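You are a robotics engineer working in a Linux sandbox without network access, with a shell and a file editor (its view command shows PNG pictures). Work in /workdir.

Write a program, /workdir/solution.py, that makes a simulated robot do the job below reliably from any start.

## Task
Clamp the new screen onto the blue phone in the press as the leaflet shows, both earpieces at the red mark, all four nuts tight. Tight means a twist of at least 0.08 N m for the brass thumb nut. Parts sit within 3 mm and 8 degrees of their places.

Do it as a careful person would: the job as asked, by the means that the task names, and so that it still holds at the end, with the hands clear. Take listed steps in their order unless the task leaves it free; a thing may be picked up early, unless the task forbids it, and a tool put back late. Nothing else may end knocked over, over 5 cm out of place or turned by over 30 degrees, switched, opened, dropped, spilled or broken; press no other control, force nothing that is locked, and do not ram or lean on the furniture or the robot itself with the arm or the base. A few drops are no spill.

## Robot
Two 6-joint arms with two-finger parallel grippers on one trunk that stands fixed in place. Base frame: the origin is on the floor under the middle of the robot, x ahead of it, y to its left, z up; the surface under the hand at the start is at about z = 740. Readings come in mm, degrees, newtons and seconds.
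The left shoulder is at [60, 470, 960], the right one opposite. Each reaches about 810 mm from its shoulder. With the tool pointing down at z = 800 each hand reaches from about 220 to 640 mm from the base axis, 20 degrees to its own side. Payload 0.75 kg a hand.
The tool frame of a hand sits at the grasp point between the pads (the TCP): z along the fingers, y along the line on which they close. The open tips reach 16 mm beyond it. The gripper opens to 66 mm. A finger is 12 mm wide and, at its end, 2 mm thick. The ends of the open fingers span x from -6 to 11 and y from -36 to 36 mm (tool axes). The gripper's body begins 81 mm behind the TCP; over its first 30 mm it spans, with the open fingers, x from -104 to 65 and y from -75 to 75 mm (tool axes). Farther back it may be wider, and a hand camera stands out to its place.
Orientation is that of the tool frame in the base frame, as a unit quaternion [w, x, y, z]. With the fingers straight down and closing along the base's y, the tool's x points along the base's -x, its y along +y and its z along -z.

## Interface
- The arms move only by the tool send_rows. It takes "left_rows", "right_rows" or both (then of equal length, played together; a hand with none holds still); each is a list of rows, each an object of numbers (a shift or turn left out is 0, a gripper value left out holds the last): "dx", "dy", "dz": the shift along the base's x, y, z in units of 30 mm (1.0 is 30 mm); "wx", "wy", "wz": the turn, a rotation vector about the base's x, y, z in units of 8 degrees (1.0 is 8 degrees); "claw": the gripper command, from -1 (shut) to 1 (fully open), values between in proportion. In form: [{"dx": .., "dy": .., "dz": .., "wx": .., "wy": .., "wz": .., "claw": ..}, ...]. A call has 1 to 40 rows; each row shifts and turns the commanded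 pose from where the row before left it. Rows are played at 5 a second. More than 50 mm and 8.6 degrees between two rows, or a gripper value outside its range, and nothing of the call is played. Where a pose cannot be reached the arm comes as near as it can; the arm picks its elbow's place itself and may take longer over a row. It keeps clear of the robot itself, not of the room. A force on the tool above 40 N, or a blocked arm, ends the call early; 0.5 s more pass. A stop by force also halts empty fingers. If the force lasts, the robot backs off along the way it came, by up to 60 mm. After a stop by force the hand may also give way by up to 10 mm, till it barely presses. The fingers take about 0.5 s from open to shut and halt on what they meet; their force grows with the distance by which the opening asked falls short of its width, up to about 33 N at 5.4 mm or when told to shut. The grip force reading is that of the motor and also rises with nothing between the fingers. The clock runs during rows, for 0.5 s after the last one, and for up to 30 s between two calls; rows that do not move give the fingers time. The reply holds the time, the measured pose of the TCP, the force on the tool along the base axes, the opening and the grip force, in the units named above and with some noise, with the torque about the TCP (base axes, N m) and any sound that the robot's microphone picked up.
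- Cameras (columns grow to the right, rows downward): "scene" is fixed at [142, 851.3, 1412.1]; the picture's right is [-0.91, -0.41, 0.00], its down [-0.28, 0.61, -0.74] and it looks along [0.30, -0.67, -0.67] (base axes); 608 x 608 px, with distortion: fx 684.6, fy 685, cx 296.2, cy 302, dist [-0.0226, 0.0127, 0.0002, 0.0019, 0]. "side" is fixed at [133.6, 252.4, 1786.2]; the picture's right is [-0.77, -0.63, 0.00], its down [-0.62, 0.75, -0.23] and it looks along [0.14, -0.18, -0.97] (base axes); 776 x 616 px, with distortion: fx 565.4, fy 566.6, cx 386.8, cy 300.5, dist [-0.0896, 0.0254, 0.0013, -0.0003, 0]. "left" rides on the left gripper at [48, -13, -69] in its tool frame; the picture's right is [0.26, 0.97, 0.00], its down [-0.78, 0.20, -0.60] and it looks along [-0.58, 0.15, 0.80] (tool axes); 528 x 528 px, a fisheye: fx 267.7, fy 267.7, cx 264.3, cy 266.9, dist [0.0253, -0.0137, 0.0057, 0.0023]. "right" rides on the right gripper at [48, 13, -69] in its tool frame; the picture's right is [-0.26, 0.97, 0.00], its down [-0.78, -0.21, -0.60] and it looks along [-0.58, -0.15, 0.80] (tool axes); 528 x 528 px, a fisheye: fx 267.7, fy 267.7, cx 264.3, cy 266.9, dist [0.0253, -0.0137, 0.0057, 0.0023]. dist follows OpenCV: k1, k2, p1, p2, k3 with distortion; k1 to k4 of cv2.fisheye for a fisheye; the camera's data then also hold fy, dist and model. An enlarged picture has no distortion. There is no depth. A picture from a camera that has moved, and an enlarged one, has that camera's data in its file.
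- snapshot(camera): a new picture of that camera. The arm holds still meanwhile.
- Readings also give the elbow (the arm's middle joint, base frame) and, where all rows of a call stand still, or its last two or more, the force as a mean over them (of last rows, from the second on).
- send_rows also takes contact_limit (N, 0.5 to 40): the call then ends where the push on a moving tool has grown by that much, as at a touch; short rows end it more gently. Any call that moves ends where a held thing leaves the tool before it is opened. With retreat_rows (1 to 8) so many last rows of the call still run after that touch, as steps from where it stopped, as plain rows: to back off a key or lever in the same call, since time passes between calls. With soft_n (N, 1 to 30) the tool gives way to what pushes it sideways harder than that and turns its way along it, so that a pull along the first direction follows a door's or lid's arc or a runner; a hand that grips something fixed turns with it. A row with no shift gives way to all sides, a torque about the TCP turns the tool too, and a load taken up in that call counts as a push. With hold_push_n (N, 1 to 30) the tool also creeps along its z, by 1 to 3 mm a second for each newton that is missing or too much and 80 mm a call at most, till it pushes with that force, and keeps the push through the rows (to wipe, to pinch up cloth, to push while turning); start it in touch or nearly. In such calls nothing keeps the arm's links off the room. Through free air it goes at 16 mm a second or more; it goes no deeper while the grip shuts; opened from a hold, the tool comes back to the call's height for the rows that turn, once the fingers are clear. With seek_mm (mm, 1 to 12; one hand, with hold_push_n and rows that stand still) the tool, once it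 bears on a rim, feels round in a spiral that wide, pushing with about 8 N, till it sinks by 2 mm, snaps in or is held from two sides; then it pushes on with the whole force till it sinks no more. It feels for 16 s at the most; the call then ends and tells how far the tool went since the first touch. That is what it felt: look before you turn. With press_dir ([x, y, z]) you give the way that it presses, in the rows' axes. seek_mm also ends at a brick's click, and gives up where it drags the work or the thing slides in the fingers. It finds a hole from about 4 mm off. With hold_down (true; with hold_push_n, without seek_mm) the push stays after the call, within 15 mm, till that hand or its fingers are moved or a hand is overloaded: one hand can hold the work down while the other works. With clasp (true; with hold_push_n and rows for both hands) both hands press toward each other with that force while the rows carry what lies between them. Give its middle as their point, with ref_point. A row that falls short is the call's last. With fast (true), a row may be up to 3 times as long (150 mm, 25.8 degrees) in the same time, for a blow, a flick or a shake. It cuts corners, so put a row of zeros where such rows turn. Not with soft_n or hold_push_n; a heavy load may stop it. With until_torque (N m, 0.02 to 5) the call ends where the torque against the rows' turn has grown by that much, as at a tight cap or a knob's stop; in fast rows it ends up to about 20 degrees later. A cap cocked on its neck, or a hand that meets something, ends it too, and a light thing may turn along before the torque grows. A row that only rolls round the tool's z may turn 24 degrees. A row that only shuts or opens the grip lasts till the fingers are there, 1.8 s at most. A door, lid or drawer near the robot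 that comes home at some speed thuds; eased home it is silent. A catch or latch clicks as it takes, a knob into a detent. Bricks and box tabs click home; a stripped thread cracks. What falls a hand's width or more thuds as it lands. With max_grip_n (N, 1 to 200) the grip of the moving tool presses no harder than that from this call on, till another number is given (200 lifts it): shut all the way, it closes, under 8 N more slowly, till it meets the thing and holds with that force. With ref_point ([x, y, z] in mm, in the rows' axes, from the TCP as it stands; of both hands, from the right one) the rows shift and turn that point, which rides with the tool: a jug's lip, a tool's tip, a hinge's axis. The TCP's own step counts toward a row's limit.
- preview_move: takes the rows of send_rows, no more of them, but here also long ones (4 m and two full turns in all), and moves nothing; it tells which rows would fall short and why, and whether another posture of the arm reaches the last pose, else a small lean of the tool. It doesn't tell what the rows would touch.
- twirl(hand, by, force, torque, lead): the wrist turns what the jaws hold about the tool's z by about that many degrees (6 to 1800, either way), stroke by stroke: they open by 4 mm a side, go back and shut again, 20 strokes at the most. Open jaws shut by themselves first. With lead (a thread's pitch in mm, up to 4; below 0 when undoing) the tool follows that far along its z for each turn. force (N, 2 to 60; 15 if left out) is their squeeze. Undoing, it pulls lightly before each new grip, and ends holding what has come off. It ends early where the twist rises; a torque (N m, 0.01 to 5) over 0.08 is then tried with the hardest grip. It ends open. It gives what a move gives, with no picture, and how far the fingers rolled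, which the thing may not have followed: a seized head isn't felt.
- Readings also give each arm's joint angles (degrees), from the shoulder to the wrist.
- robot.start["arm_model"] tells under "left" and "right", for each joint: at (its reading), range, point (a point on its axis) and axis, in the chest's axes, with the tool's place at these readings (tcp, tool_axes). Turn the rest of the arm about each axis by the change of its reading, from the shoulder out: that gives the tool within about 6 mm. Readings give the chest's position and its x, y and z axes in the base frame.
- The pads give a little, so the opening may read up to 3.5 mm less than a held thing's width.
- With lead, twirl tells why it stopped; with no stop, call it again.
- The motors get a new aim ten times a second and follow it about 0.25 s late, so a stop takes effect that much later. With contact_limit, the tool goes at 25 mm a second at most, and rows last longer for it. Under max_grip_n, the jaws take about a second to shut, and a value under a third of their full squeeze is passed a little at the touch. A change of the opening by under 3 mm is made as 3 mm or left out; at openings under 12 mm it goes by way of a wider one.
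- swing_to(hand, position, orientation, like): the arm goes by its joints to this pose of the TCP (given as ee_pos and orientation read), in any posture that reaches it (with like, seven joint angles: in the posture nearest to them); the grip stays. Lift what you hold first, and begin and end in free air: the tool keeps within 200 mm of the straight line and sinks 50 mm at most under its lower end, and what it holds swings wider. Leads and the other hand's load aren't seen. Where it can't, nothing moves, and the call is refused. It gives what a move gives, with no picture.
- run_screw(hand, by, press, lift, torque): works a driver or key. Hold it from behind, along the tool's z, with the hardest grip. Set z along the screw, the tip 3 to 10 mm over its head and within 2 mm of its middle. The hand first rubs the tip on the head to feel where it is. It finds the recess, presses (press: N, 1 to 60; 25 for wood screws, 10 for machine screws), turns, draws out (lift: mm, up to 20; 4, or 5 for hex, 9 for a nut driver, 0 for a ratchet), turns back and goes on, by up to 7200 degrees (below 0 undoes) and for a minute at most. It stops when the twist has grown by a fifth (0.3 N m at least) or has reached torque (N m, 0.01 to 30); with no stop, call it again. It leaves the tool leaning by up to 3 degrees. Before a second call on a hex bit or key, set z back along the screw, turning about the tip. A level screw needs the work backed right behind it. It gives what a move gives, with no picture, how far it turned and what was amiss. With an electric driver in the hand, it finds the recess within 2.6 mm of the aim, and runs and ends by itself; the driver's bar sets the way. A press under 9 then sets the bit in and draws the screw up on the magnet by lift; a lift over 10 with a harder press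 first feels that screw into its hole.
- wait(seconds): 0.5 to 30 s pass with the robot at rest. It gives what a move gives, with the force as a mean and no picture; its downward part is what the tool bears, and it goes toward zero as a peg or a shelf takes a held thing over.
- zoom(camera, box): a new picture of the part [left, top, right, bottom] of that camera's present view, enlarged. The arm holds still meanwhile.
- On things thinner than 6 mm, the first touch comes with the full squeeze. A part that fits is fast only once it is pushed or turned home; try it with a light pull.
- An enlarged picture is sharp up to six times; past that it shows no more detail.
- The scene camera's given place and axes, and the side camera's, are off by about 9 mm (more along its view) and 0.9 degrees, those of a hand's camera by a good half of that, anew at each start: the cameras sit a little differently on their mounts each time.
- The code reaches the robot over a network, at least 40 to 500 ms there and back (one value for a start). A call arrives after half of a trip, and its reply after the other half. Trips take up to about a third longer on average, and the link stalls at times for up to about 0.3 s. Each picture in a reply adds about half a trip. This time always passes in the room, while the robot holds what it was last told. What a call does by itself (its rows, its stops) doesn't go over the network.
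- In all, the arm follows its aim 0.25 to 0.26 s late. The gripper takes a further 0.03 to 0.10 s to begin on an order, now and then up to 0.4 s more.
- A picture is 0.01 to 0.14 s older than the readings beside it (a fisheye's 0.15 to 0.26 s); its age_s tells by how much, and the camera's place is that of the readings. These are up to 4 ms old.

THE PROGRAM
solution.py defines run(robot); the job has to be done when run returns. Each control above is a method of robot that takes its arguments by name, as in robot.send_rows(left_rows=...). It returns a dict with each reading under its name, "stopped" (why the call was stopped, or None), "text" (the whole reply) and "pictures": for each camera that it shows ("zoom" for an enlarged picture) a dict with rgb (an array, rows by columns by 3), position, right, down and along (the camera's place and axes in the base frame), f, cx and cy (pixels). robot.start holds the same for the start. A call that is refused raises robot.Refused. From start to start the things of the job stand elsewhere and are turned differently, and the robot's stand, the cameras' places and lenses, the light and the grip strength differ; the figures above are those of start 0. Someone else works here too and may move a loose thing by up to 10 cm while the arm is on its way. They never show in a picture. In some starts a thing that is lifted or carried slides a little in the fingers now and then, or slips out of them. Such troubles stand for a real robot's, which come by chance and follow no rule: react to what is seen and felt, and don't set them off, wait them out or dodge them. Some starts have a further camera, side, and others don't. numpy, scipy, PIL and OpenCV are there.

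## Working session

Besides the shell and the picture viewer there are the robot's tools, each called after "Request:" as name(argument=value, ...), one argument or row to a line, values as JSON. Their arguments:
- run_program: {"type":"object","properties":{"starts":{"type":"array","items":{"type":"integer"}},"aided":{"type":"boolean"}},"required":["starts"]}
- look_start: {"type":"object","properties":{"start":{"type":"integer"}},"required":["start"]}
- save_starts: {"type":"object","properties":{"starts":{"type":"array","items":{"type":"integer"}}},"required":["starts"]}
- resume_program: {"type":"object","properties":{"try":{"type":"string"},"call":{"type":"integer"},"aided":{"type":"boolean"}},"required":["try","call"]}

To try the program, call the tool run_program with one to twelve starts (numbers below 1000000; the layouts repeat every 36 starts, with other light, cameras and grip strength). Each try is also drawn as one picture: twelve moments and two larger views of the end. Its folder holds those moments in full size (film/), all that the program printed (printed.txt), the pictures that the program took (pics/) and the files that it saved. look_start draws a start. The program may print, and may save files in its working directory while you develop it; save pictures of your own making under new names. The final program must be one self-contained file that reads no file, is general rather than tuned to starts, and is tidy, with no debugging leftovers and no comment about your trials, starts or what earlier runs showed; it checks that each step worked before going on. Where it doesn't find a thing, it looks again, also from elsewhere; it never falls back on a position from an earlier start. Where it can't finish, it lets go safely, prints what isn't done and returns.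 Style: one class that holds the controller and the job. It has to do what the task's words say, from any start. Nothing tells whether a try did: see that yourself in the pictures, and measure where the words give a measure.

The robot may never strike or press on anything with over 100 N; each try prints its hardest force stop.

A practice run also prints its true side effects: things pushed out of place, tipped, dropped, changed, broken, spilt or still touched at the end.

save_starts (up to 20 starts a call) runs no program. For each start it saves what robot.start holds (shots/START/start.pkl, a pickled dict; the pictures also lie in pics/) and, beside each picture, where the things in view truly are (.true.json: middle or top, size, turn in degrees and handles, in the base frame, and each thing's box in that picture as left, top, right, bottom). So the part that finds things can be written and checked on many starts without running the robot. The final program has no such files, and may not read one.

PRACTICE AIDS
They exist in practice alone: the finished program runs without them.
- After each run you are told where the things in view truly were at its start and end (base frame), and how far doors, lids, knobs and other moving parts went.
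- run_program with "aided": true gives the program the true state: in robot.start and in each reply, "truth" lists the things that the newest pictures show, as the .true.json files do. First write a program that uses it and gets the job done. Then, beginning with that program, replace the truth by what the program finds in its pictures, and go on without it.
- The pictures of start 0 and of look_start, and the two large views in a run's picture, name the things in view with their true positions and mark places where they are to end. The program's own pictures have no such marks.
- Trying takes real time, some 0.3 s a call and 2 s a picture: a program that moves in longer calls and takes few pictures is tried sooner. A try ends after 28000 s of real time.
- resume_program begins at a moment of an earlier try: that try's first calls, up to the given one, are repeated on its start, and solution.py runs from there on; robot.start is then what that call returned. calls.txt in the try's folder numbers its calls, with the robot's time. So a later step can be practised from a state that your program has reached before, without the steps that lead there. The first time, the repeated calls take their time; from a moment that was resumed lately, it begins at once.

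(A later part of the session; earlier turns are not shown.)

```bash
cd /workdir; cat src/a_head.py
```

```text
"""Clamp a new screen onto a phone in a screen press, with two arms and their hand cameras.

Lengths are in mm and angles in degrees; poses are 4 x 4 matrices in the base frame unless
said otherwise. A part's frame lies in the middle of its underside, the press's in the middle
of its top face, with x toward the red mark.
"""
from collections import Counter
from contextlib import suppress
from functools import cache, partial
from itertools import islice, pairwise, product, takewhile

import cv2
import numpy as np
from scipy.optimize import least_squares
from scipy.spatial import ConvexHull
from scipy.spatial.transform import Rotation


class Trouble(Exception):
    """A step has not worked."""


class Record:
    """A bundle of named values."""

    def __init__(self, **values):
        self.__dict__.update(values)


# ---------------------------------------------------------------------- rigid motions

def turn(x=0.0, y=0.0, z=0.0):
    """The pose that turns by this rotation vector."""
    pose = np.eye(4)
    pose[:3, :3] = cv2.Rodrigues(np.radians([x, y, z]))[0]
    return pose


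def shift(x=0.0, y=0.0, z=0.0):
    pose = np.eye(4)
    pose[:3, 3] = x, y, z
    return pose


def inv(pose):
    back = np.eye(4)
    back[:3, :3] = pose[:3, :3].T
    back[:3, 3] = -pose[:3, :3].T @ pose[:3, 3]
    return back


def carry(pose, points):
    return np.asarray(points, float) @ pose[:3, :3].T + pose[:3, 3]


def twist(pose):
    """Shift and rotation vector of a pose."""
    return np.r_[pose[:3, 3], Rotation.from_matrix(pose[:3, :3]).as_rotvec(degrees=True)]


def untwist(vector):
    return shift(*vector[:3]) @ turn(*vector[3:])


def gap(start, end):
    """Shift and turn along the base axes that take one pose to another."""
    return np.r_[end[:3, 3] - start[:3, 3], twist(end @ inv(start))[3:]]


def unit(vector):
    return vector / np.maximum(np.linalg.norm(vector, axis=-1, keepdims=True), 1e-9)


def heading(pose):
    return np.degrees(np.arctan2(pose[1, 0], pose[0, 0]))


def tilt(pose):
    return np.degrees(np.arccos(np.clip(pose[2, 2], -1, 1)))


def level(x, y, z, yaw=0.0):
    return shift(x, y, z) @ turn(z=yaw)


def rotation(pose):
    return shift(*-pose[:3, 3]) @ pose


def apart(a, b):
    """Distance between two poses, seen from above."""
    return np.hypot(*(a[:2, 3] - b[:2, 3]))


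def wrap(angle, period=360):
    return (angle + period / 2) % period - period / 2


# ---------------------------------------------------------------------- shapes

# Tints weigh the four channels of a balanced image: red, green, blue and brass.
BRIGHT = np.array([1.0, 1, 1, 0]) / 3
DARK = -BRIGHT
STEEL = BRIGHT.copy()
RED = np.array([1.0, -1, 0, 0])
GREEN = np.array([-0.5, 1, -0.5, 0])
BLUE = np.array([-1.0, 0, 1, 0])
WARM = -BLUE
YELLOW = np.array([0.5, 0.5, -1, 0])
SILVER = 0.6 * BRIGHT + BLUE
BRASS = np.array([0.0, 0, 0, 1])


def rect(hx, hy, radius=0.0, at=(0, 0)):
    if not radius:
        return np.array([(hx, hy), (-hx, hy), (-hx, -hy), (hx, -hy)], float) + at
    arc = np.radians(np.linspace(0, 90, 6))
    return np.vstack([corner + radius * np.c_[np.cos(arc + k * np.pi / 2), np.sin(arc + k * np.pi / 2)]
                      for k, corner in enumerate(rect(hx - radius, hy - radius))]) + at


def box(x0, x1, y0, y1):
    return rect((x1 - x0) / 2, (y1 - y0) / 2, at=((x0 + x1) / 2, (y0 + y1) / 2))


def disc(radius, at=(0, 0), count=20):
    arc = np.arange(count) * 2 * np.pi / count
    return radius * np.c_[np.cos(arc), np.sin(arc)] + at


def layers(*rings):
    return np.vstack([np.c_[ring, np.full(len(ring), z)] for ring, z in rings])


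def prism(ring, bottom, top):
    return layers((ring, bottom), (ring, top))


def solid(points, tint=None, weight=1.0, floor=-1e9, step=2.0, opaque=True, glossy=False):
    """A convex body. It stands out by its tint, or by darkness too if glossy; its outline counts above floor."""
    hull = ConvexHull(points)
    edges = [(*np.delete(face, k), f, g) for f, face in enumerate(hull.simplices)
             for k, g in enumerate(hull.neighbors[f]) if f < g]
    return Record(points=points, middle=points.mean(0), faces=hull.equations, edges=np.array(edges),
                  planes=np.unique(hull.equations.round(6), axis=0),
                  tint=tint, weight=weight, floor=floor, step=step, opaque=opaque, glossy=glossy)


def mark(ring, z, tint, weight=1.0, step=2.0):
    """A patch of colour or the mouth of a hole."""
    return solid(prism(ring, z, z + 0.02), tint, weight, step=step, opaque=False)


def silhouette(body, eye):
    """Points on a body's outline as seen from eye, with the directions along it and out of it."""
    front = body.faces[:, :3] @ eye + body.faces[:, 3] > 0
    edges = body.edges[front[body.edges[:, 2]] != front[body.edges[:, 3]]]
    a, b = body.points[edges[:, 0]], body.points[edges[:, 1]]
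    ends = np.cumsum(np.linalg.norm(b - a, axis=1))
    run = np.arange(body.step / 2, ends[-1] if len(ends) else 0, body.step)
    k = np.searchsorted(ends, run)
    along = unit(b - a)[k]
    points = b[k] - along * (ends[k] - run)[:, None]
    out = unit(np.cross(along, points - eye))
    out *= np.sign(((points - body.middle) * out).sum(1))[:, None]
    keep = points[:, 2] > body.floor
    return points[keep], along[keep], out[keep]


def pierced(body, eye, points, reach=1.0):
    """Which sight lines from eye to the points meet the body."""
    start = body.planes[:, :3] @ eye + body.planes[:, 3]
    rate = (points - eye) @ body.planes[:, :3].T
    share = -start / np.where(np.abs(rate) < 1e-9, 1e-9, rate)
    enter = np.where(rate < 0, share, 0).max(1)
    leave = np.where(rate >= 0, share, reach).min(1)
    return enter < np.minimum(leave, reach)


def outline(shape, pose, others=()):
    """The visible outline of a shape at a pose in the camera's frame, among other shapes."""
    eye = inv(pose)[:3, 3]
    parts = [(k, *silhouette(body, eye)) for k, body in enumerate(shape) if body.tint is not None]
    owner = np.concatenate([np.full(len(part[1]), part[0]) for part in parts])
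    points, along, out = (np.vstack([part[i] for part in parts]) for i in (1, 2, 3))
    hidden = np.zeros(len(points), bool)
    for k, body in enumerate(shape):
        if body.opaque:
            hit = pierced(body, eye, points + 0.05 * out, 0.998)
            alike = np.array([other.tint is body.tint for other in shape])[owner] & (owner != k)
            for side in (0.05, 1.0) if alike.any() else ():
                hit |= alike & pierced(body, eye, points + side * out, 9.0)
            hidden |= hit & (owner != k)
    for other, where in others:
        across = inv(where) @ pose
        for body, side in product(other, (-1.0, 1.5)):
            if body.opaque:
                hidden |= pierced(body, carry(across, eye), carry(across, points + side * out), 0.995)
    owner = owner[~hidden]
    tints = np.array([np.zeros(4) if body.tint is None else body.tint for body in shape])
    return Record(points=points[~hidden], along=along[~hidden], out=out[~hidden], tint=tints[owner],
                  weight=np.array([body.weight for body in shape])[owner],
                  glossy=np.array([body.glossy for body in shape])[owner])


# ---------------------------------------------------------------------- pictures

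SPANS = 9, 6, 4, 3, 2, 1.2, 0.8, 0.6


def project(pic, points):
    """Pixels of points in the camera's frame, for a fisheye picture or an enlarged one."""
    x, y, z = np.moveaxis(points, -1, 0)
    if pic.get('model') == 'fisheye':
        radius = np.hypot(x, y)
        angle = np.arctan2(radius, z)
        gain = angle * np.polyval(np.r_[pic['dist'][::-1], 1], angle * angle) / np.maximum(radius, 1e-9)
    else:
        gain = 1 / np.maximum(z, 1e-3)
    return np.stack([pic['cx'] + pic['f'] * gain * x, pic['cy'] + pic.get('fy', pic['f']) * gain * y], -1) - 0.5


def in_picture(pic, pixels, margin=4):
    rows, columns = pic['rgb'].shape[:2]
    inside = ((pixels > margin) & (pixels < [columns - 1 - margin, rows - 1 - margin])).all(-1)
    if pic.get('model') == 'fisheye':
        inside &= np.hypot(pixels[..., 0] - pic['cx'], pixels[..., 1] - pic['cy']) < 1.1 * pic['f'] - margin
    return inside


def sample(image, pixels):
    pixels = np.clip(pixels, -9, 9999).astype(np.float32)
    return cv2.remap(image, pixels[..., 0], pixels[..., 1], cv2.INTER_LINEAR, borderMode=cv2.BORDER_REPLICATE)


def colour_cast(pic):
    """The tint that a camera gives the grey table."""
    colours = pic['rgb'][20:200, 100:430].reshape(-1, 3).astype(float)
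    bright = colours.mean(1)
    grey = (bright > 0.8 * np.percentile(bright, 60)) & (np.ptp(colours, axis=1) < 0.22 * bright) & (bright < 235)
    cast = np.median(colours[grey], 0) if grey.sum() > 100 else np.ones(3)
    return cast / cast.mean()


def balance(pic, cast):
    """Add the picture's image, in which the table is about 1 in every colour; brass is yellow or glints."""
    image = cv2.GaussianBlur(pic['rgb'].astype(np.float32), (0, 0), 0.7) / np.float32(cast)
    image /= max(np.percentile(image[::4, ::4].mean(2), 75), 60)
    pic['image'] = np.dstack([image, np.maximum(image @ np.float32(YELLOW[:3]), image.mean(2) - 0.85)])
    return pic


def find_edges(pic, rim, pose, span):
    """For each point of an outline, the nearest edge of the right tint within span."""
    def pixels(points):
        return project(pic, carry(pose, points))

    centre = pixels(rim.points)
    slope = np.stack([pixels(rim.points + 0.01 * axis) - centre for axis in np.eye(3)], -1) / 0.01
    tangent = unit(np.einsum('nij,nj->ni', slope, rim.along))
    normal = tangent[:, ::-1] * [1, -1]
    lever = np.einsum('ni,nij->nj', normal, slope)
    scale = (lever * rim.out).sum(1)
    normal, lever, scale = normal * np.sign(scale)[:, None], lever * np.sign(scale)[:, None], np.abs(scale)
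    reach = np.clip(span * scale, 2.0, 45.0)[:, None]
    run = np.arange(-np.ceil(reach.max()) - 2, np.ceil(reach.max()) + 2.1, 0.5)
    line = centre[:, None] + normal[:, None] * run[:, None]
    profile = sum(sample(pic['image'], line + side * tangent[:, None]) for side in (-1, 0, 1)) / 3
    change = np.pad(profile[:, :-4] - profile[:, 4:], ((0, 0), (2, 2), (0, 0)))
    fall = np.maximum(np.einsum('nsc,nc->ns', change, rim.tint), 0.7 * rim.glossy[:, None] * (change @ DARK))
    peak = (fall >= np.roll(fall, 1, 1)) & (fall > np.roll(fall, -1, 1)) & in_picture(pic, line)
    merit = fall * peak * (1 - 0.7 * (run / reach) ** 2) * (np.abs(run) <= reach)
    n, k = np.arange(len(merit)), np.clip(merit.argmax(1), 3, len(run) - 4)
    before, top, after = fall[n, k - 1], fall[n, k], fall[n, k + 1]
    miss = run[k] + 0.25 * np.clip((before - after) / np.minimum(before - 2 * top + after, -1e-6), -1, 1)
    seen = in_picture(pic, centre)
    strength = np.clip((merit[n, k] - 0.02) / 0.08, 0, 1) * seen
    return miss, np.c_[lever, np.radians(np.cross(rim.points, lever))], scale, strength, seen


def fit(pic, shape, guess, prior, others, spans):
    """Fit a shape's outline to a picture, from a guess with this prior weight; poses are in the camera's frame."""
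    pose = guess
    for span in spans:
        rim = outline(shape, pose, others)
        if len(rim.points) < 8:
            return Record(pose=guess, info=prior, hits=0.0, share=0.0)
        miss, rows, scale, strength, seen = find_edges(pic, rim, pose, span)
        base = strength * rim.weight / (0.25 + (0.25 * scale) ** 2)
        away, step = twist(inv(guess) @ pose), np.zeros(6)
        for width in (1.0, 0.7, 0.5, 0.35, 0.35):
            weight = base / (1 + ((miss - rows @ step) / np.maximum(width * span * scale, 0.5)) ** 2) ** 2
            info = (rows.T * weight) @ rows + prior
            step = np.linalg.solve(info, (rows.T * weight) @ miss - prior @ away)
        pose = pose @ untwist(step)
    hits = (strength * (np.abs(miss - rows @ step) < np.maximum(0.9, 0.5 * scale))).sum()
    return Record(pose=pose, info=info, hits=hits, share=hits / max(seen.sum(), 1))


def top_view(pic, camera, points):
    """The picture's colours at a grid of points in the base frame; blank where it does not show them."""
    pixels = project(pic, carry(inv(camera), points))
    return sample(pic['image'], pixels) * in_picture(pic, pixels)[..., None]


def coloured(image, colour):
    """Where an image lies within a colour's ranges of hue, saturation and value."""
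    hsv = cv2.cvtColor(image[..., :3].copy(), cv2.COLOR_RGB2HSV)
    hsv[..., 0] = (hsv[..., 0] + 60) % 360 - 60
    return cv2.inRange(hsv, *np.array(colour, float).T) > 0


def level_grid(middle, height, reach, step):
    run = np.arange(-reach, reach, step)
    return np.stack(np.broadcast_arrays(middle[0] + run[:, None], middle[1] + run, height), -1)


def shadow(shape, pose, eye, grid):
    """The cells of a level grid that a shape hides from an eye."""
    cells = np.zeros(grid.shape[:2], np.uint8)
    for body in shape:
        rays = carry(pose, body.points) - eye
        points = (eye + rays * (grid[0, 0, 2] - eye[2]) / rays[:, 2:] - grid[0, 0]) / (grid[1, 0, 0] - grid[0, 0, 0])
        cv2.fillConvexPoly(cells, cv2.convexHull(np.int32(np.rint(points[:, 1::-1]))), 1)
    return cells


def patches_of(pic, camera, kind, grid, others):
    """Where a small part's colour shows in a level grid, apart from the others that are known."""
    patch = np.float32(coloured(top_view(pic, camera, grid), kind.colour))
    for other in others:
        patch *= 1 - shadow(other.kind.shape, other.pose, camera[:3, 3], grid)
    return patch


def peaks(scores, count, spacing):
    """The best cells of a map of scores."""
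    while scores.max() > 0.4 and count:
        i, j = np.unravel_index(scores.argmax(), scores.shape)
        yield scores[i, j], (i, j)
        cv2.circle(scores, (int(j), int(i)), spacing, 0, -1)
        count -= 1


def blobs(pic, camera, kind, others):
    """Poses on the table where a patch of a small part's colour and size shows, with their scores."""
    grid = level_grid(camera[:2, 3], TABLE + kind.height / 2, 290, 2)
    radius = np.hypot(*np.mgrid[-34:35:2, -34:35:2])
    inside, around = radius < 8, (radius > 28) & (radius < 34)
    patch = patches_of(pic, camera, kind, grid, others)
    scores = cv2.filter2D(patch, -1, inside / inside.sum() - 2 * around / around.sum())
    return [(score, level(*grid[cell][:2], TABLE) @ resting(kind, np.eye(4))) for score, cell in peaks(scores, 3, 10)]


def match(pic, camera, kind, point, others):
    """For each way that a small part can lie, its poses near a point that best cover a patch of its colour."""
    grid, eye = level_grid(point, point[2], 45, 0.5), camera[:3, 3]
    patch = patches_of(pic, camera, kind, grid, others)
    for rest in kind.rests:
        found = []
        for yaw in range(0, 360, 15 if kind.symmetry or abs(rest[2, 2]) < 0.9 else 360):
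            inside = shadow(kind.whole, level(*point, yaw) @ rest, eye, grid)
            around = cv2.dilate(inside, np.ones((9, 9))) - inside
< truncated lines 364-404 >
...------------------------------------- the robot

SIDE = {'left': -1, 'right': 1}
SHOULDER = {'left': np.array([60, 470, 960.0]), 'right': np.array([60, -470, 960.0])}
MOUNT = {'left': shift(47.8, -12.7, -69.05) @ turn(-31.12, -23.97, 72.44),
         'right': shift(47.8, 12.7, -69.05) @ turn(-25.67, -33.37, 100.83)}
BEAM_FRONT, BEAM_TOP = 174.0, 852.0
UPPER_ARM, FOREARM, HAND = np.array([59.55, 0, 300]), 300.0, 199.8
LOWEST = np.array([-120, -60, 27, -120, 12, -171.0])
HIGHEST = np.array([120, 70, 170, 120, 122, 171.0])
FRICTION = np.array([0.24, 0.2, 0.15, 0.2, 0.2, 0.25])
GIVE = np.array([0.69, 0.3, 0.28, 1.2, 1.2, 0]) * 180 / np.pi / 1000
JOINT_SETS = sorted(np.array(list(product((False, True), repeat=6))[1:]), key=lambda free: free @ [5, 4, 6, 1, 1, 1])
POSTURE = np.array([1, 1, 0.5, 1.5, 1, 0.5])
DOWN = turn(y=180)
SIGHT = unit(np.array([-0.1, 0, 1]))
TIP = 16.0
TIPS = shift(3.25, 0, TIP)
WIDEST = 66.0
WRIST = layers((box(-104, 65, -30, 30), -135), (disc(60), -HAND))
LEANS = range(-42, 43, 7)
STROKE, BIG_STEP, SMALL_STEP = 160.0, 15, 4


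def chain(side, joints):
    """The tool's pose at these joint angles, and its rates of shift and turn for each joint."""
    sign, shoulder = SIDE[side], SHOULDER[side]
    waist = turn(z=sign * joints[0])[:3, :3]
    upper = waist @ turn(y=joints[1])[:3, :3]
    fore = upper @ turn(y=joints[2])[:3, :3]
    rolled = fore @ turn(z=sign * joints[3])[:3, :3]
    pose = np.eye(4)
    pose[:3, :3] = rolled @ (turn(y=joints[4]) @ turn(z=sign * joints[5]))[:3, :3]
    elbow = shoulder + upper @ UPPER_ARM
    wrist = elbow + FOREARM * fore[:, 2]
    pose[:3, 3] = wrist + HAND * pose[:3, 2]
    axes = np.array([sign * waist[:, 2], waist[:, 1], waist[:, 1], sign * fore[:, 2], rolled[:, 1],
                     sign * pose[:3, 2]])
    levers = pose[:3, 3] - [shoulder, shoulder, elbow, wrist, wrist, wrist]
    return pose, np.vstack([np.radians(np.cross(axes, levers)).T, axes.T])


def joints_for(side, pose):
    """Joint angles for a pose of the tool; an elbow angle of 0 says that it is out of reach."""
    wrist = pose[:3, 3] - HAND * pose[:3, 2] - SHOULDER[side]
    upper, span = np.linalg.norm(UPPER_ARM), np.linalg.norm(wrist)
    if span > upper + FOREARM - 0.01:
        return np.zeros(6)
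    crank = np.arctan2(UPPER_ARM[0], UPPER_ARM[2])
    waist, shoulder, elbow = np.degrees([
        np.arctan2(wrist[1], wrist[0]),
        np.arccos(wrist[2] / span) - np.arccos((upper ** 2 + span ** 2 - FOREARM ** 2) / (2 * upper * span)) - crank,
        np.pi - np.arccos((upper ** 2 + FOREARM ** 2 - span ** 2) / (2 * upper * FOREARM)) + crank])
    rest = inv(turn(z=waist) @ turn(y=shoulder + elbow)) @ pose
    swivel, pitch, roll = np.degrees([np.arctan2(rest[1, 2], rest[0, 2]), np.arccos(np.clip(rest[2, 2], -1, 1)),
                                      np.arctan2(rest[2, 1], -rest[2, 0])])
    return np.array([SIDE[side] * waist, shoulder, elbow, SIDE[side] * swivel, pitch, SIDE[side] * roll])


def pointing(direction, yaw=0.0):
    """The tool's orientation when it leans from straight down, turned by yaw, to this direction."""
    axis = np.cross([0, 0, -1], unit(direction))
    return turn(*unit(axis) * np.degrees(np.arccos(-unit(direction)[2]))) @ turn(z=yaw) @ DOWN


def grip_at(x, y, z, yaw=0.0, lean=0.0, bank=0.0):
    """The tool's pose that has the point between its fingertips at x, y, z."""
    return level(x, y, z, yaw) @ turn(x=bank) @ turn(y=lean) @ DOWN @ inv(TIPS)


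def finger(opening, sign):
    """A finger's cross sections in the tool's frame."""
    return [(box(x0, x1, inner + opening / 2, outer + opening / 2) * [1, sign], z)
            for x0, x1, inner, outer, z in ((-2, 8.5, 0, 2, TIP), (-29, 31, 4, 28, -48), (-31, 31, 5, 29, -64))]


@cache
def hand_points(opening):
    """Points all over the lower side of the fingers, the gripper's body and the camera."""
    points = []
    for sign in (-1, 1):
        for (a, za), (b, zb) in pairwise(finger(opening, sign)):
            for share in np.linspace(0, 1, int((za - zb) / 3) + 2):
                ring, part = a + share * (b - a), np.linspace(0, 1, 10, endpoint=False)[:, None, None]
                ring = (ring + part * (np.roll(ring, 1, 0) - ring)).reshape(-1, 2)
                points.append(layers((ring, za + share * (zb - za))))
    for x0, x1, width, z in ((-37, 37, 76, -73), (37, 68, 25, -66), (-104, -37, 28, -90)):
        points.append(layers((np.array(list(product(np.linspace(x0, x1, 12), np.linspace(-width, width, 21)))), z)))
    return np.vstack(points)


# ---------------------------------------------------------------------- the job's things

TABLE = 740.0
PRESS_TOP = TABLE + 13.7
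RAIL_TOP = TABLE + 12.5
LEDGES = TABLE, RAIL_TOP, RAIL_TOP + 25, RAIL_TOP + 42
CORNERS = [(1, -1), (1, 1), (-1, -1), (-1, 1)]
PEG, PEG_TOP = np.array([70, 37.5]), 13.5
POST, POST_TOP = np.array([30, 44.0]), 51.6
THREAD_START, THREAD_END, PITCH = 48.0, 42.0, 1.0
TEETH, TIGHT = 36, 0.08
FLAT = rect(61.5, 29, 8.3)
GYRATION = 80.0


def flat(thickness, tint, *marks):
    return [solid(prism(FLAT, 0, thickness), tint, floor=thickness - 0.5), *marks]


def kind(name, count, height, width, symmetry, shape, patches, rest=TABLE):
    """A sort of thing: the jaws span its width, its symmetry is the turn that leaves it the same,
    and its patches are colours, each with points on its top that have it."""
    return Record(**locals(), points=np.vstack([body.points for body in shape]), rests=[])


def resting(kind, orientation):
    """The pose in which a thing that is turned so lies on a level top, about the origin."""
    points = carry(orientation, kind.points)
    return shift(*-points[:, :2].mean(0), -points[:, 2].min()) @ orientation


def may_tumble(kind, colour, whole, orientations):
    """Give a small part the shape by which it is known any way up, and the other ways in which it can lie."""
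    kind.colour, kind.whole = colour, whole
    kind.points = np.vstack([body.points for body in whole])
    kind.rests = [np.eye(4), *(resting(kind, orientation) for orientation in orientations)]


def tumbled(kind, pose):
    return bool(kind.rests) and tilt(pose) > 30


def centroid(kind, pose):
    return carry(pose, kind.points).mean(0)


def underside(kind, pose):
    return carry(pose, kind.points)[:, 2].min()


def shape_at(kind, pose):
    return kind.whole if tumbled(kind, pose) else kind.shape


BLACK = (-60, 300), (0, 0.5), (0.05, 0.62)
GREY = (-60, 300), (0, 0.22), (0.6, 9)
LIGHT = (-60, 300), (0, 1), (0.45, 9)
SCARLET = (-20, 13), (0.4, 1), (0.4, 9)
ORANGE = (12, 40), (0.5, 1), (0.4, 9)
GOLD = (36, 70), (0.25, 1), (0.4, 9)
BRONZE = (30, 70), (0.28, 1), (0.2, 9)
GRASS = (100, 170), (0.25, 1), (0.4, 9)
NAVY = (195, 240), (0.12, 1), (0.3, 9)
BARE = (-60, 300), (0, 0.07), (0.55, 1.35)
BORDER, MIDDLE = rect(59.5, 27, 6.3)[::2], disc(1, count=8) * [36, 18]

PRESS = kind('press', 1, 0, 6, 360, [
    solid(layers((rect(87, 67, 4), 0), (rect(88, 68, 5), -1), (rect(88, 68, 5), -12)), DARK, floor=-2, step=3),
    mark(rect(6, 12, 2, (78, 0)), 0.2, RED),
    *(solid(layers((rect(3, 3, at=PEG * c), PEG_TOP), (rect(4, 4, at=PEG * c), PEG_TOP - 1)), STEEL, 0.5, step=1)
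      for c in CORNERS),
    *(solid(layers((disc(2, POST * c), POST_TOP), (disc(3, POST * c), POST_TOP - 1), (disc(3, POST * c), 0)),
            STEEL, 0.5, floor=32, step=1) for c in CORNERS)],
    [(BLACK, np.vstack([rect(78, 58), rect(10, 58)])), (SCARLET, rect(1, 5, at=(78, 0)))], PRESS_TOP)
STOP_BLOCKS = [prism(ring, 0, 24) for ring in (rect(7.9, 7.9), box(0, 21.9, -0.9, 7.9), box(-0.9, 7.9, 0, 21.9))]
STOP = kind('corner stop', 4, 24, 30, 360, [
    *(solid(block, WARM, floor=5, step=1) for block in STOP_BLOCKS),
    mark(rect(4.35, 4.35), 24, BLUE, 0.5, step=1)],
    [(ORANGE, np.array([(12, 3.5), (18, 3.5), (3.5, 12), (3.5, 18)]))])
BAR = kind('clamp bar', 2, 10, 20, 180, [
    solid(prism(rect(56, 10, 3), 0, 10), RED, floor=3),
    *(mark(disc(3.75, (end, 0)), 10, -RED, step=1) for end in (-44, 44))],
    [(SCARLET, np.vstack([rect(32, 5), rect(10, 5)]))])
NUT = kind('thumb nut', 4, 14, 23.5, 0, [
    solid(prism(disc(11.7, count=36), 0, 14), BRASS, floor=4, step=1),
    mark(disc(3.1), 14, DARK, step=0.7)],
    [(LIGHT, disc(8, count=8))])
may_tumble(STOP, ((12, 40), (0.45, 1), (0.2, 9)),
           [*(solid(block, WARM, step=1) for block in STOP_BLOCKS),
            *(mark(rect(4.35, 4.35), z, BLUE, 0.5, step=1) for z in (-0.02, 24))],
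           [turn(y=90) @ turn(z=-face) for face in (0, 45, 153.4, 180)])
may_tumble(NUT, BRONZE,
           [solid(prism(disc(11.7, count=36), 4, 14), BRASS, step=1), solid(prism(disc(6.6), 0, 4), BRASS, step=1),
            *(mark(disc(3.1), z, DARK, step=0.5) for z in (-0.02, 14))],
           [turn(y=angle) for angle in (38, 90, 180)])
GREEN_PAD = kind('green pad', 1, 3, 58, 180, flat(3, GREEN), [(GRASS, MIDDLE)], RAIL_TOP)
PHONE = kind('phone', 1, 8, 58, 360, flat(8, BLUE, mark(box(8, 18, -21, 21), 7.6, RED, 0.2)),
             [(NAVY, BORDER), (GREY, rect(15, 15, at=(-20, 0)))], RAIL_TOP)
BEZEL = kind('bezel', 1, 2, 58, 180, flat(2, BRIGHT, mark(rect(52, 24, 2), 2, DARK, 0.3)), [(GREY, BORDER)], RAIL_TOP)
SCREEN = kind('screen', 1, 3, 58, 360, flat(3, BRIGHT, mark(box(-50.7, 43, -26, 26), 3, DARK, 0.5),
                                            mark(rect(1.7, 9, 1.5, (54, 0)), 3, DARK, 0.5, step=1)),
              [(BLACK, MIDDLE), (GREY, rect(56, 18))], RAIL_TOP)
YELLOW_PAD = kind('yellow pad', 1, 6, 58, 180, flat(6, YELLOW), [(GOLD, MIDDLE)], RAIL_TOP)
PLATE = kind('pressure plate', 1, 10, 58, 180,
             [solid(layers((rect(60.8, 28.3, 7.6), 10), (FLAT, 9.3), (FLAT, 0)), SILVER, floor=9, glossy=True)],
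             [(GREY, MIDDLE)], RAIL_TOP)
FLATS = [GREEN_PAD, PHONE, BEZEL, SCREEN, YELLOW_PAD, PLATE]
PARTS = [STOP, BAR, NUT, GREEN_PAD, YELLOW_PAD, PHONE, SCREEN, BEZEL, PLATE]
TRAY = kind('tray', 6, 0, 0, 180, [solid(prism(rect(80, 42), -12.5, -8)),
                                   *(solid(prism(rect(8, 42, at=(x, 0)), -8, 0)) for x in (-52, 52))], [], RAIL_TOP)
LOOKOUTS = [(460, 60), (460, -60), (380, 160), (380, -160), (560, 0)]
CELL = 5.0
GRID = np.stack(np.broadcast_arrays(np.arange(0, 800, CELL)[:, None], np.arange(-600, 600, CELL), TABLE), -1)


def footprint(kind, pose, margin=0.0):
    """The cells of the table's grid that a thing covers, with a margin round it."""
    points = carry(pose, kind.points)[:, None, :2] + disc(margin, count=8)
    cells = (points.reshape(-1, 2) - GRID[0, 0, :2])[:, ::-1] / CELL
    return cv2.fillConvexPoly(np.zeros(GRID.shape[:2], np.uint8), cv2.convexHull(np.int32(16 * cells)), 1, shift=4) > 0


def covered(things, margin=0.0):
    return np.any([footprint(thing.kind, thing.pose, margin) for thing in things], axis=0)


def inland(area):
    """How far each cell of the grid lies inside an area."""
    return CELL * cv2.distanceTransform(np.uint8(area), cv2.DIST_L2, 3)


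def places(kind):
    """Where things of a kind are let go, in the press's frame; each place is a list of equally good poses."""
    if kind is STOP:
        return [[level(*PEG * corner, 0, yaw)] for corner, yaw in zip(CORNERS, (90, 180, 0, -90))]
    below = list(takewhile(lambda other: other is not kind, [*FLATS, BAR]))
    height = THREAD_START if kind is NUT else max(3, sum(other.height for other in below) - (len(below) > 1))
    spots = POST * CORNERS if kind is NUT else [(POST[0], 0), (-POST[0], 0)] if kind is BAR else [(0, 0)]
    yaws = range(90 * (kind is BAR), 360, kind.symmetry or 60)
    return [[level(*spot, height, yaw) for yaw in yaws] for spot in spots]


def grips(kind):
    """The ways to hold a kind of thing: the tool's pose in its frame, its lean, the tips' height and a cost.

    The press is held by a post, a nut on the tool's axis, and a flat part
    best where the fingers pass between the posts.
    """
    found = []
    for lean in LEANS:
        if kind is PRESS:
            ways = [(*post, 3, yaw) for post, yaw in product(POST * CORNERS, range(0, 360, 45))]
        elif kind is STOP:
            ways = [(3.5, 7, 7, 0), (3.5, 7, 7, 180), (7, 3.5, 7, 90), (7, 3.5, 7, 270)]
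        elif kind is NUT:
            ways = [(*spot, 3, 30 * k) for k, spot in enumerate(disc(-TIPS[0, 3], count=12))]
        elif kind is BAR:
            ways = product([0], [0], [2], (0, 180))
        else:
            x, y, z = carry(places(kind)[0][0] @ grip_at(0, 0, 1, 0, lean), hand_points(WIDEST)).T
            low, deep = x[(z < POST_TOP) & (np.abs(np.abs(y) - POST[1]) < 4)], max(kind.height - 9.5, -6.5)
            ways = [(x * np.cos(np.radians(yaw)), 0, z, yaw) for x, z, yaw in
                    product((-28, -14, 0, 14, 28, -(low.min() + low.max()) / 2), {deep, max(deep, 0)}, (0, 180))]
        for (x, y, z, yaw), bank in product(ways, (0, -10, 10) if kind is BAR else [0]):
            lift = 5 * abs(np.sin(np.radians(lean))) + 0.2 * abs(bank)
            found.append(Record(pose=grip_at(x, y, z + lift, yaw, lean, bank), laid=grip_at(x, y, z + lift, yaw, lean),
                                point=np.array([x, y, 0]), tips=z, lean=np.hypot(lean, bank),
                                style=(z, yaw, lean, bank),
                                cost=abs(lean) + 3 * abs(bank) + 0.4 * abs(x) + 3 * max(0, z - kind.height + 8.5)))
    return found


def turning_grips(kind, pose):
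    """Ways to hold a tumbled part, with the jaws level and square to its axis.

    Each has a rest: how the part can be laid, nearest to upright, by leaning the tool otherwise.
    """
    along = np.degrees(np.arctan2(pose[1, 2], pose[0, 2]))
    for yaw, lean, z in product(along + np.arange(0, 360, 30 if tilt(pose) > 160 else 180), LEANS, (6, 10)):
        turned = turn(z=-yaw) @ rotation(pose)
        points, tipped = carry(turned, kind.points), np.degrees(np.arctan2(turned[0, 2], turned[2, 2]))
        x, y, _ = (points.min(0) + points.max(0)) / 2
        tool = inv(turned) @ grip_at(x - lean / 20, y, points[:, 2].min() + z, 0, lean)
        tip = next(tip for tip in (0, 90, -90, 180) if abs(wrap(lean - tipped + tip)) < LEANS[-1] + 14)
        wanted = wrap(lean - tipped + tip)
        later = np.clip(wanted, LEANS[0], LEANS[-1])
        yield Record(pose=tool, laid=tool, tips=0, style=(z, round(yaw / 30) % 12, lean),
                     cost=max(abs(lean), abs(later)) + 2 * abs(wanted - later) + abs(tip) + 15 * (z - 6),
                     rest=resting(kind, turn(y=later - lean) @ turned))


def tow(pose, hitch, pull):
    """The poses that the press slides through when it is pulled at a point."""
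    path, count = [pose], int(np.linalg.norm(pull) / 8) + 1
    for _ in range(count):
        arm, step = path[-1][:3, :3] @ hitch, np.r_[pull, 0] / count
        swing = np.degrees((arm[0] * step[1] - arm[1] * step[0]) / (arm @ arm + GYRATION ** 2))
        path.append(level(*path[-1][:3, 3] + arm + step, heading(path[-1]) + swing) @ shift(*-hitch))
    return path


for part in PRESS, *PARTS:
    part.grips = grips(part)
```

```bash
cd /workdir; sed -n 360,408p src/a_head.py; cat src/d_find.py src/c_look.py
```

```text
        found = []
        for yaw in range(0, 360, 15 if kind.symmetry or abs(rest[2, 2]) < 0.9 else 360):
            inside = shadow(kind.whole, level(*point, yaw) @ rest, eye, grid)
            around = cv2.dilate(inside, np.ones((9, 9))) - inside
            score = cv2.filter2D(patch, -1, inside / inside.sum() - around / around.sum())
            cell = np.unravel_index(score.argmax(), score.shape)
            found.append(Record(score=score[cell], pose=level(*grid[cell], yaw) @ rest, rest=rest))
        yield from sorted(found, key=lambda guess: -guess.score)[:3]


def search(pic, camera, kind, rest, step):
    """Poses at the height rest where outline and colours of a kind of thing show, the best first."""
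    grid = level_grid(camera[:2, 3], rest + kind.height, 290, step)
    image, rim = top_view(pic, camera, grid), outline(kind.shape, shift(z=5000) @ DOWN)
    keep = np.flatnonzero(np.abs(rim.points[:, 2] - kind.height) < 1.5)
    keep = keep[::max(1, len(keep) // 50)]
    radius = np.linalg.norm(rim.points[keep, :2], axis=1).max()
    margin = int(radius / step) + 2

    @cache
    def edges(tint, way):
        grey = image @ np.float32(tint)
        slope = np.dstack([cv2.Sobel(grey, -1, 0, 1), cv2.Sobel(grey, -1, 1, 0)]) / 4
        fall = -slope @ np.float32([np.cos(way * np.pi / 8), np.sin(way * np.pi / 8)])
        strength = np.clip((fall - 0.02) / 0.1, 0, 1) * (fall > 0.88 * np.linalg.norm(slope, axis=2))
        return np.pad(cv2.dilate(strength, np.ones((3, 3))), margin)

    def mean_at(maps, points, yaw):
        cells = np.rint(points[:, :2] @ turn(z=-yaw)[:2, :2] / step).astype(int) + margin
        return sum(part[i:i + len(grid), j:j + len(grid)] for part, (i, j) in zip(maps, cells)) / len(cells)

    patches = [(np.pad(np.float32(coloured(image, colour)), margin), points) for colour, points in kind.patches]
    yaws = np.arange(0, max(kind.symmetry, 1), np.degrees(1.5 * step / radius))
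    best, best_yaw = np.zeros((2, *grid.shape[:2]), np.float32)
    for yaw in yaws:
        ways = np.rint((np.degrees(np.arctan2(rim.out[keep, 1], rim.out[keep, 0])) + yaw) / 22.5) % 16
        score = mean_at(map(edges, map(tuple, rim.tint[keep]), ways), rim.points[keep], yaw)
        for patch, points in patches:
            score *= np.minimum(1, 1.4 * mean_at([patch] * len(points), points, yaw))
        best_yaw[score > best], best = yaw, np.maximum(best, score)
    return [(score, level(*grid[cell][:2], rest, best_yaw[cell]))
            for score, cell in peaks(cv2.GaussianBlur(best, (0, 0), 0.8), kind.count + 2, int(20 / step))]


# ---------------------------------------------------------------------- the robot

SIDE = {'left': -1, 'right': 1}
SHOULDER = {'left': np.array([60, 470, 960.0]), 'right': np.array([60, -470, 960.0])}
MOUNT = {'left': shift(47.8, -12.7, -69.05) @ turn(-31.12, -23.97, 72.44),
    # ------------------------------------------------------------------ finding

    def missing(self):
        return [kind for kind in PARTS if sum(thing.kind is kind for thing in self.things) < kind.count]

    def scan(self, spot, yaw):
        """Look at a spot; note where the table is bare, and return what may be the missing parts."""
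        hand = self.hands[int(spot[1] < 0)]
        self.call_on(hand)
        if not self.view(hand, spot, yaw=yaw):
            return []
        pic, camera, found = self.look(hand), self.camera(hand), []
        find = partial(Record, slot=None, eye=camera[:3, 3])
        near = np.linalg.norm(GRID - camera[:3, 3], axis=2) < 400
        self.bare |= near & coloured(top_view(pic, camera, GRID), BARE)
        occupied = covered([self.press, *self.trays, *self.things])
        for kind in self.missing():
            if self.trays and kind.rests:
                found += [find(kind=kind, pose=pose, merit=score)
                          for score, pose in blobs(pic, camera, kind, self.all_of(kind))]
            for rest in LEDGES[:3] if self.trays else (kind.rest,):
                for score, guess in search(pic, camera, kind, rest, 2 if kind in FLATS else 1.5):
                    piled = bool(self.trays) and (footprint(kind, guess) & occupied).any()
                    if piled or rest == (TABLE if self.trays else kind.rest):
                        spread = [3, 3, 10, 8, 8, 4] if piled else [3, 3, 1.5, 0.5, 0.5, 4]
                        seen = self.measure(hand, pic, kind.shape, guess, spread, span=6 if piled else 3)
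                        pose = seen.place if piled else level(*seen.place[:2, 3], rest, heading(seen.place))
                        found.append(find(kind=kind, pose=pose, merit=score * seen.share))
        return found

    def is_new(self, thing):
        """Whether a find is none of the known things; only a part that has fallen lies on others."""
        if not self.trays:
            return (footprint(thing.kind, thing.pose) & covered([self.press, *self.things])).sum() <= 5
        sight = unit(thing.pose[:3, 3] - thing.eye)
        return thing.pose[2, 3] > TABLE - 4 and all(
            np.linalg.norm(np.cross(other.pose[:3, 3] - thing.eye, sight)) > 14
            for other in self.things if other.slot is None or other.kind not in FLATS)

    def inspect(self, thing, yaw):
        """Take a close, slanting look at what may be a fallen small part, to tell whether it is and how it lies."""
        kind, hand, eye = thing.kind, self.hands[int(thing.pose[1, 3] < 0)], thing.eye
        sight, occupied = unit(centroid(kind, thing.pose) - eye), covered([self.press, *self.trays, *self.things])
        spots = [np.r_[(eye + sight * (height + kind.height / 2 - eye[2]) / sight[2])[:2], height] for height in LEDGES]
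        spots = [spot for spot in spots if spot[2] == TABLE or (footprint(kind, shift(*spot), 10) & occupied).any()]
        thing.merit = 0.0
        self.call_on(hand)
        if not self.view(hand, spots[0][:2], 210, yaw, (28, 40, 14)):
            return
        pic = self.close_up(hand, np.vstack([spot + prism(rect(25, 25), 0, 20) for spot in spots]))
        camera = self.camera(hand)
        for spot in spots:
            for guess in match(pic, camera, kind, spot, self.all_of(kind)):
                free = spot[2] == TABLE and not (footprint(kind, guess.pose) & occupied).any()
                spread, span = ([2, 2, 2, 3, 3, 3], 2) if free else ([4, 4, 4, 8, 8, 8], 3)
                seen = self.measure(hand, pic, kind.whole, guess.pose, spread, self.neighbours(thing, guess.pose), span)
                astray = 0 if free else np.linalg.norm(np.cross(centroid(kind, seen.place) - eye, sight))
                share = min(seen.share, 1.25 * seen.hits / len(outline(kind.whole, seen.pose).points))
                merit = 0.7 * share + 0.3 * guess.score - 0.02 * max(0, astray - 8)
                if merit > thing.merit:
                    base = seen.place @ inv(guess.rest)
                    thing.pose = level(*base[:2, 3], TABLE, heading(base)) @ guess.rest if free else seen.place
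                    thing.merit, thing.eye = merit, camera[:3, 3]

    def sift(self, finds, yaw):
        """The first of these finds that proves to be the missing small part."""
        tried = []
        for thing in sorted(finds, key=lambda thing: -thing.merit):
            if len(tried) < 4 and self.is_new(thing) and all(apart(thing.pose, pose) > 25 for pose in tried):
                tried.append(thing.pose)
                self.inspect(thing, yaw)
                if thing.merit > 0.62 and self.is_new(thing):
                    return [thing]
        return []

    def find_parts(self, last_seen=None):
        """Look for the missing parts, first where one was last seen, then all round the press."""
        x, y, _ = self.stands[0][:3, 3]
        around = [(max(270, x + dx), y + dy) for dx, dy in
                  ((-150, 110), (-150, 310), (50, 310), (50, 110), (50, -110), (50, -310), (-150, -310), (-150, -110))]
        rounds = [] if last_seen is None else [([last_seen[:2, 3]], yaw) for yaw in (0, 80, -80)]
        found = []
        for spots, yaw in rounds + [(sorted(around, key=lambda spot: spot[1] < 0), yaw) for yaw in (0, 60, -60)]:
            fresh = [thing for spot in spots for thing in self.scan(spot, yaw)]
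            found += self.sift(fresh, yaw) if self.trays and self.missing()[0].rests else fresh
            for thing in sorted(found, key=lambda thing: (PARTS.index(thing.kind), -thing.merit)):
                if thing.merit > 0.55 and thing.kind in self.missing()[:1] and self.is_new(thing):
                    self.things.append(thing)
            if not self.missing():
                self.trays = self.trays or [Record(kind=TRAY, pose=thing.pose) for thing in self.things
                                            if thing.kind in FLATS]
                self.bare |= covered([self.press, *self.trays, *self.things], 15)
                return
        raise Trouble(f'a {self.missing()[0].name} is not to be found')

    def find_again(self, thing, last_seen):
        self.things = [other for other in self.things if other is not thing]
        self.find_parts(last_seen)
        return self.things[-1]

    # ------------------------------------------------------------------ looking

    def camera(self, hand):
        return self.tool(hand) @ hand.mount

    def look(self, hand):
        pic = self.robot.snapshot(camera=hand.side)['pictures'][hand.side]
        if hand.cast is None:
            hand.lens, hand.cast = pic, colour_cast(pic)
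        return balance(pic, hand.cast)

    def close_up(self, hand, points, margin=10):
        """An enlarged picture of the region round these points."""
        pixels = project(hand.lens, carry(inv(self.camera(hand)), points))
        size = hand.lens['rgb'].shape[0]
        low, high = np.clip(pixels.min(0), 0, size), np.clip(pixels.max(0), 0, size)
        half = np.clip((high - low).max() / 2 + margin, 45, 190)
        middle = np.clip((low + high) / 2, half, size - half)
        frame = [int(v) for v in (*(middle - half), *(middle + half))]
        return balance(self.robot.zoom(camera=hand.side, box=frame)['pictures']['zoom'], hand.cast)

    def measure(self, hand, pic, shape, guess, spread, others=(), span=3):
        """Fit a shape whose outline may be off by span from a guess; place is where it is found.

        spread is how far the guess may be off, along and about level axes at its heading.
        """
        camera = self.camera(hand)
        others = [([solid(layers(*finger(self.opening(hand), sign))) for sign in (-1, 1)], inv(hand.mount)),
                  *((other.kind.shape, inv(camera) @ other.pose) for other in others)]
        weights = np.kron(np.eye(2), (turn(z=-heading(guess)) @ guess)[:3, :3]) / np.array(spread)[:, None]
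        spans = [less for less in SPANS if less <= span]
        seen = fit(pic, shape, inv(camera) @ guess, weights.T @ weights, others, spans)
        seen.place = camera @ seen.pose
        return seen

    def viewpoints(self, hand, point, distances, leans):
        """Poses of the tool, clear of all on the table, from which its camera has a free sight of a point."""
        for distance, lean, yaw in product(distances, leans, range(-180, 180, 30)):
            for toward in np.radians(np.arange(0, 360, 45) if lean else [0]):
                direction = np.cos(toward), np.sin(toward), -1 / np.tan(np.radians(max(lean, 1e-6)))
                ahead = MOUNT[hand.side][:3, 3] + distance * SIGHT
                pose = shift(*point) @ pointing(np.array(direction), yaw) @ shift(*-ahead)
                if pose[2, 3] > PRESS_TOP + 90 and 200 < pose[0, 3] < point[0] + 30 and self.reaches(hand, pose, 8):
                    yield pose

    def view(self, hand, spot, distance=270, yaw=0, leans=(0, 14, 28, 40)):
        """Point the hand's camera at a spot on the table, at the first lean that the arm can; tell whether it can."""
        for lean in leans:
            views = list(self.viewpoints(hand, (*spot, TABLE), [distance], [lean]))
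            if views:
                best = min(views, key=lambda pose: np.linalg.norm(gap(pose, turn(z=yaw) @ DOWN)[3:]))
                self.travel(hand, best, still=2)
                return True
        return False

    # ------------------------------------------------------------------ calibrating

    def load(self, pose):
        """The things in the press, if that stands at this pose."""
        return [Record(kind=thing.kind, pose=pose @ thing.slot) for thing in self.things if thing.slot is not None]

    def sight_press(self, hand, error):
        """Measure the press, which may be off by error, and keep the sighting for the calibration."""
        pic = self.look(hand)
        guesses = self.stands[-1:] + [guess for _, guess in search(pic, self.camera(hand), PRESS, PRESS_TOP, 3.5)]
        spread = np.array([3, 3, 3, 1, 1, 1]) * error / 3
        fits = [self.measure(hand, pic, PRESS.shape, guess, spread, self.load(guess), error) for guess in guesses]
        best = max(fits, key=lambda seen: seen.hits, default=None)
        if best is None or best.share < 0.55 or best.hits < 60:
            return False
        if not self.stands or self.things:
            self.note_press(best.place)
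        blur = np.linalg.inv(best.info) + np.diag(np.square([0.2, 0.2, 0.25, 0.15, 0.15, 0.08]))
        self.sightings.append(Record(hand=hand, joints=self.joints(hand) - hand.offsets, pose=best.pose,
                                     weight=np.linalg.cholesky(np.linalg.inv(blur)).T, stand=len(self.stands) - 1))
        self.calibrate()
        return True

    def note_press(self, place):
        """Give the press a new stand if it is seen well away from its last one."""
        place = level(*place[:2, 3], PRESS_TOP, heading(place))
        if not self.stands or np.abs(gap(place, self.stands[-1]) / [4, 4, 1, 1, 1, 2.5]).max() > 1:
            self.stands.append(place)
            self.calibrate()

    def calibrate(self):
        """Fit the joints' offsets, the cameras' mounts and each stand of the press to all sightings."""
        def misses(values):
            arms, stands = values[:24].reshape(2, 12), values[24:].reshape(-1, 3)
            rows = [(arms / [1.5, 1, 1, 3, 3, 3, 4, 4, 10, 0.5, 0.5, 0.5]).ravel() / 1.5,
                    (values[24:] - start[24:]) / 50]
            for seen in self.sightings:
                side, arm, (x, y, yaw) = seen.hand.side, arms[self.hands.index(seen.hand)], stands[seen.stand]
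                camera = chain(side, seen.joints + arm[:6])[0] @ MOUNT[side] @ untwist(arm[6:])
                rows.append(seen.weight @ twist(inv(camera @ seen.pose) @ level(x, y, PRESS_TOP, yaw)))
            return np.concatenate(rows)

        start = np.concatenate([np.r_[hand.offsets, twist(inv(MOUNT[hand.side]) @ hand.mount)] for hand in self.hands]
                               + [(*stand[:2, 3], heading(stand)) for stand in self.stands])
        values = least_squares(misses, start, loss='soft_l1', f_scale=2, max_nfev=12, ftol=1e-4).x
        for hand, arm in zip(self.hands, values[:24].reshape(2, 12)):
            hand.offsets, hand.mount = arm[:6], MOUNT[hand.side] @ untwist(arm[6:])
        self.stands = [level(x, y, PRESS_TOP, yaw) for x, y, yaw in values[24:].reshape(-1, 3)]
        self.press.pose = self.stands[-1]
        for thing in self.things:
            if thing.slot is not None:
                thing.pose = self.press.pose @ thing.slot

    def find_press(self, hand):
        spots = [stand[:2, 3] for stand in self.stands[-1:]] + LOOKOUTS
        if not any(self.view(hand, spot) and self.sight_press(hand, 15) for spot in spots):
            raise Trouble(f'the {hand.side} camera does not find the press')

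    def study_press(self, hand, count):
        """Find the press, and sight it from postures that are as unlike each other as can be."""
        self.find_press(hand)
        views = list(self.viewpoints(hand, self.press.pose[:3, 3], (200, 260), (0, 14, 28)))
        if len(views) < 20:
            views += self.viewpoints(hand, self.press.pose[:3, 3], (200, 260, 320), (40, 50))
        postures = np.array([joints_for(hand.side, pose) for pose in views]) * POSTURE
        tried = [self.joints(hand) * POSTURE]
        for _ in range(3 * count):
            k = np.linalg.norm(postures[:, None] - tried, axis=2).min(1).argmax()
            tried.append(postures[k])
            if self.reaches(hand, views[k]):
                self.travel(hand, views[k], still=2)
                count -= self.sight_press(hand, 12 if len(tried) < 5 else 6)
            if not count:
                return
        raise Trouble(f'the {hand.side} camera does not see the press well enough')
```

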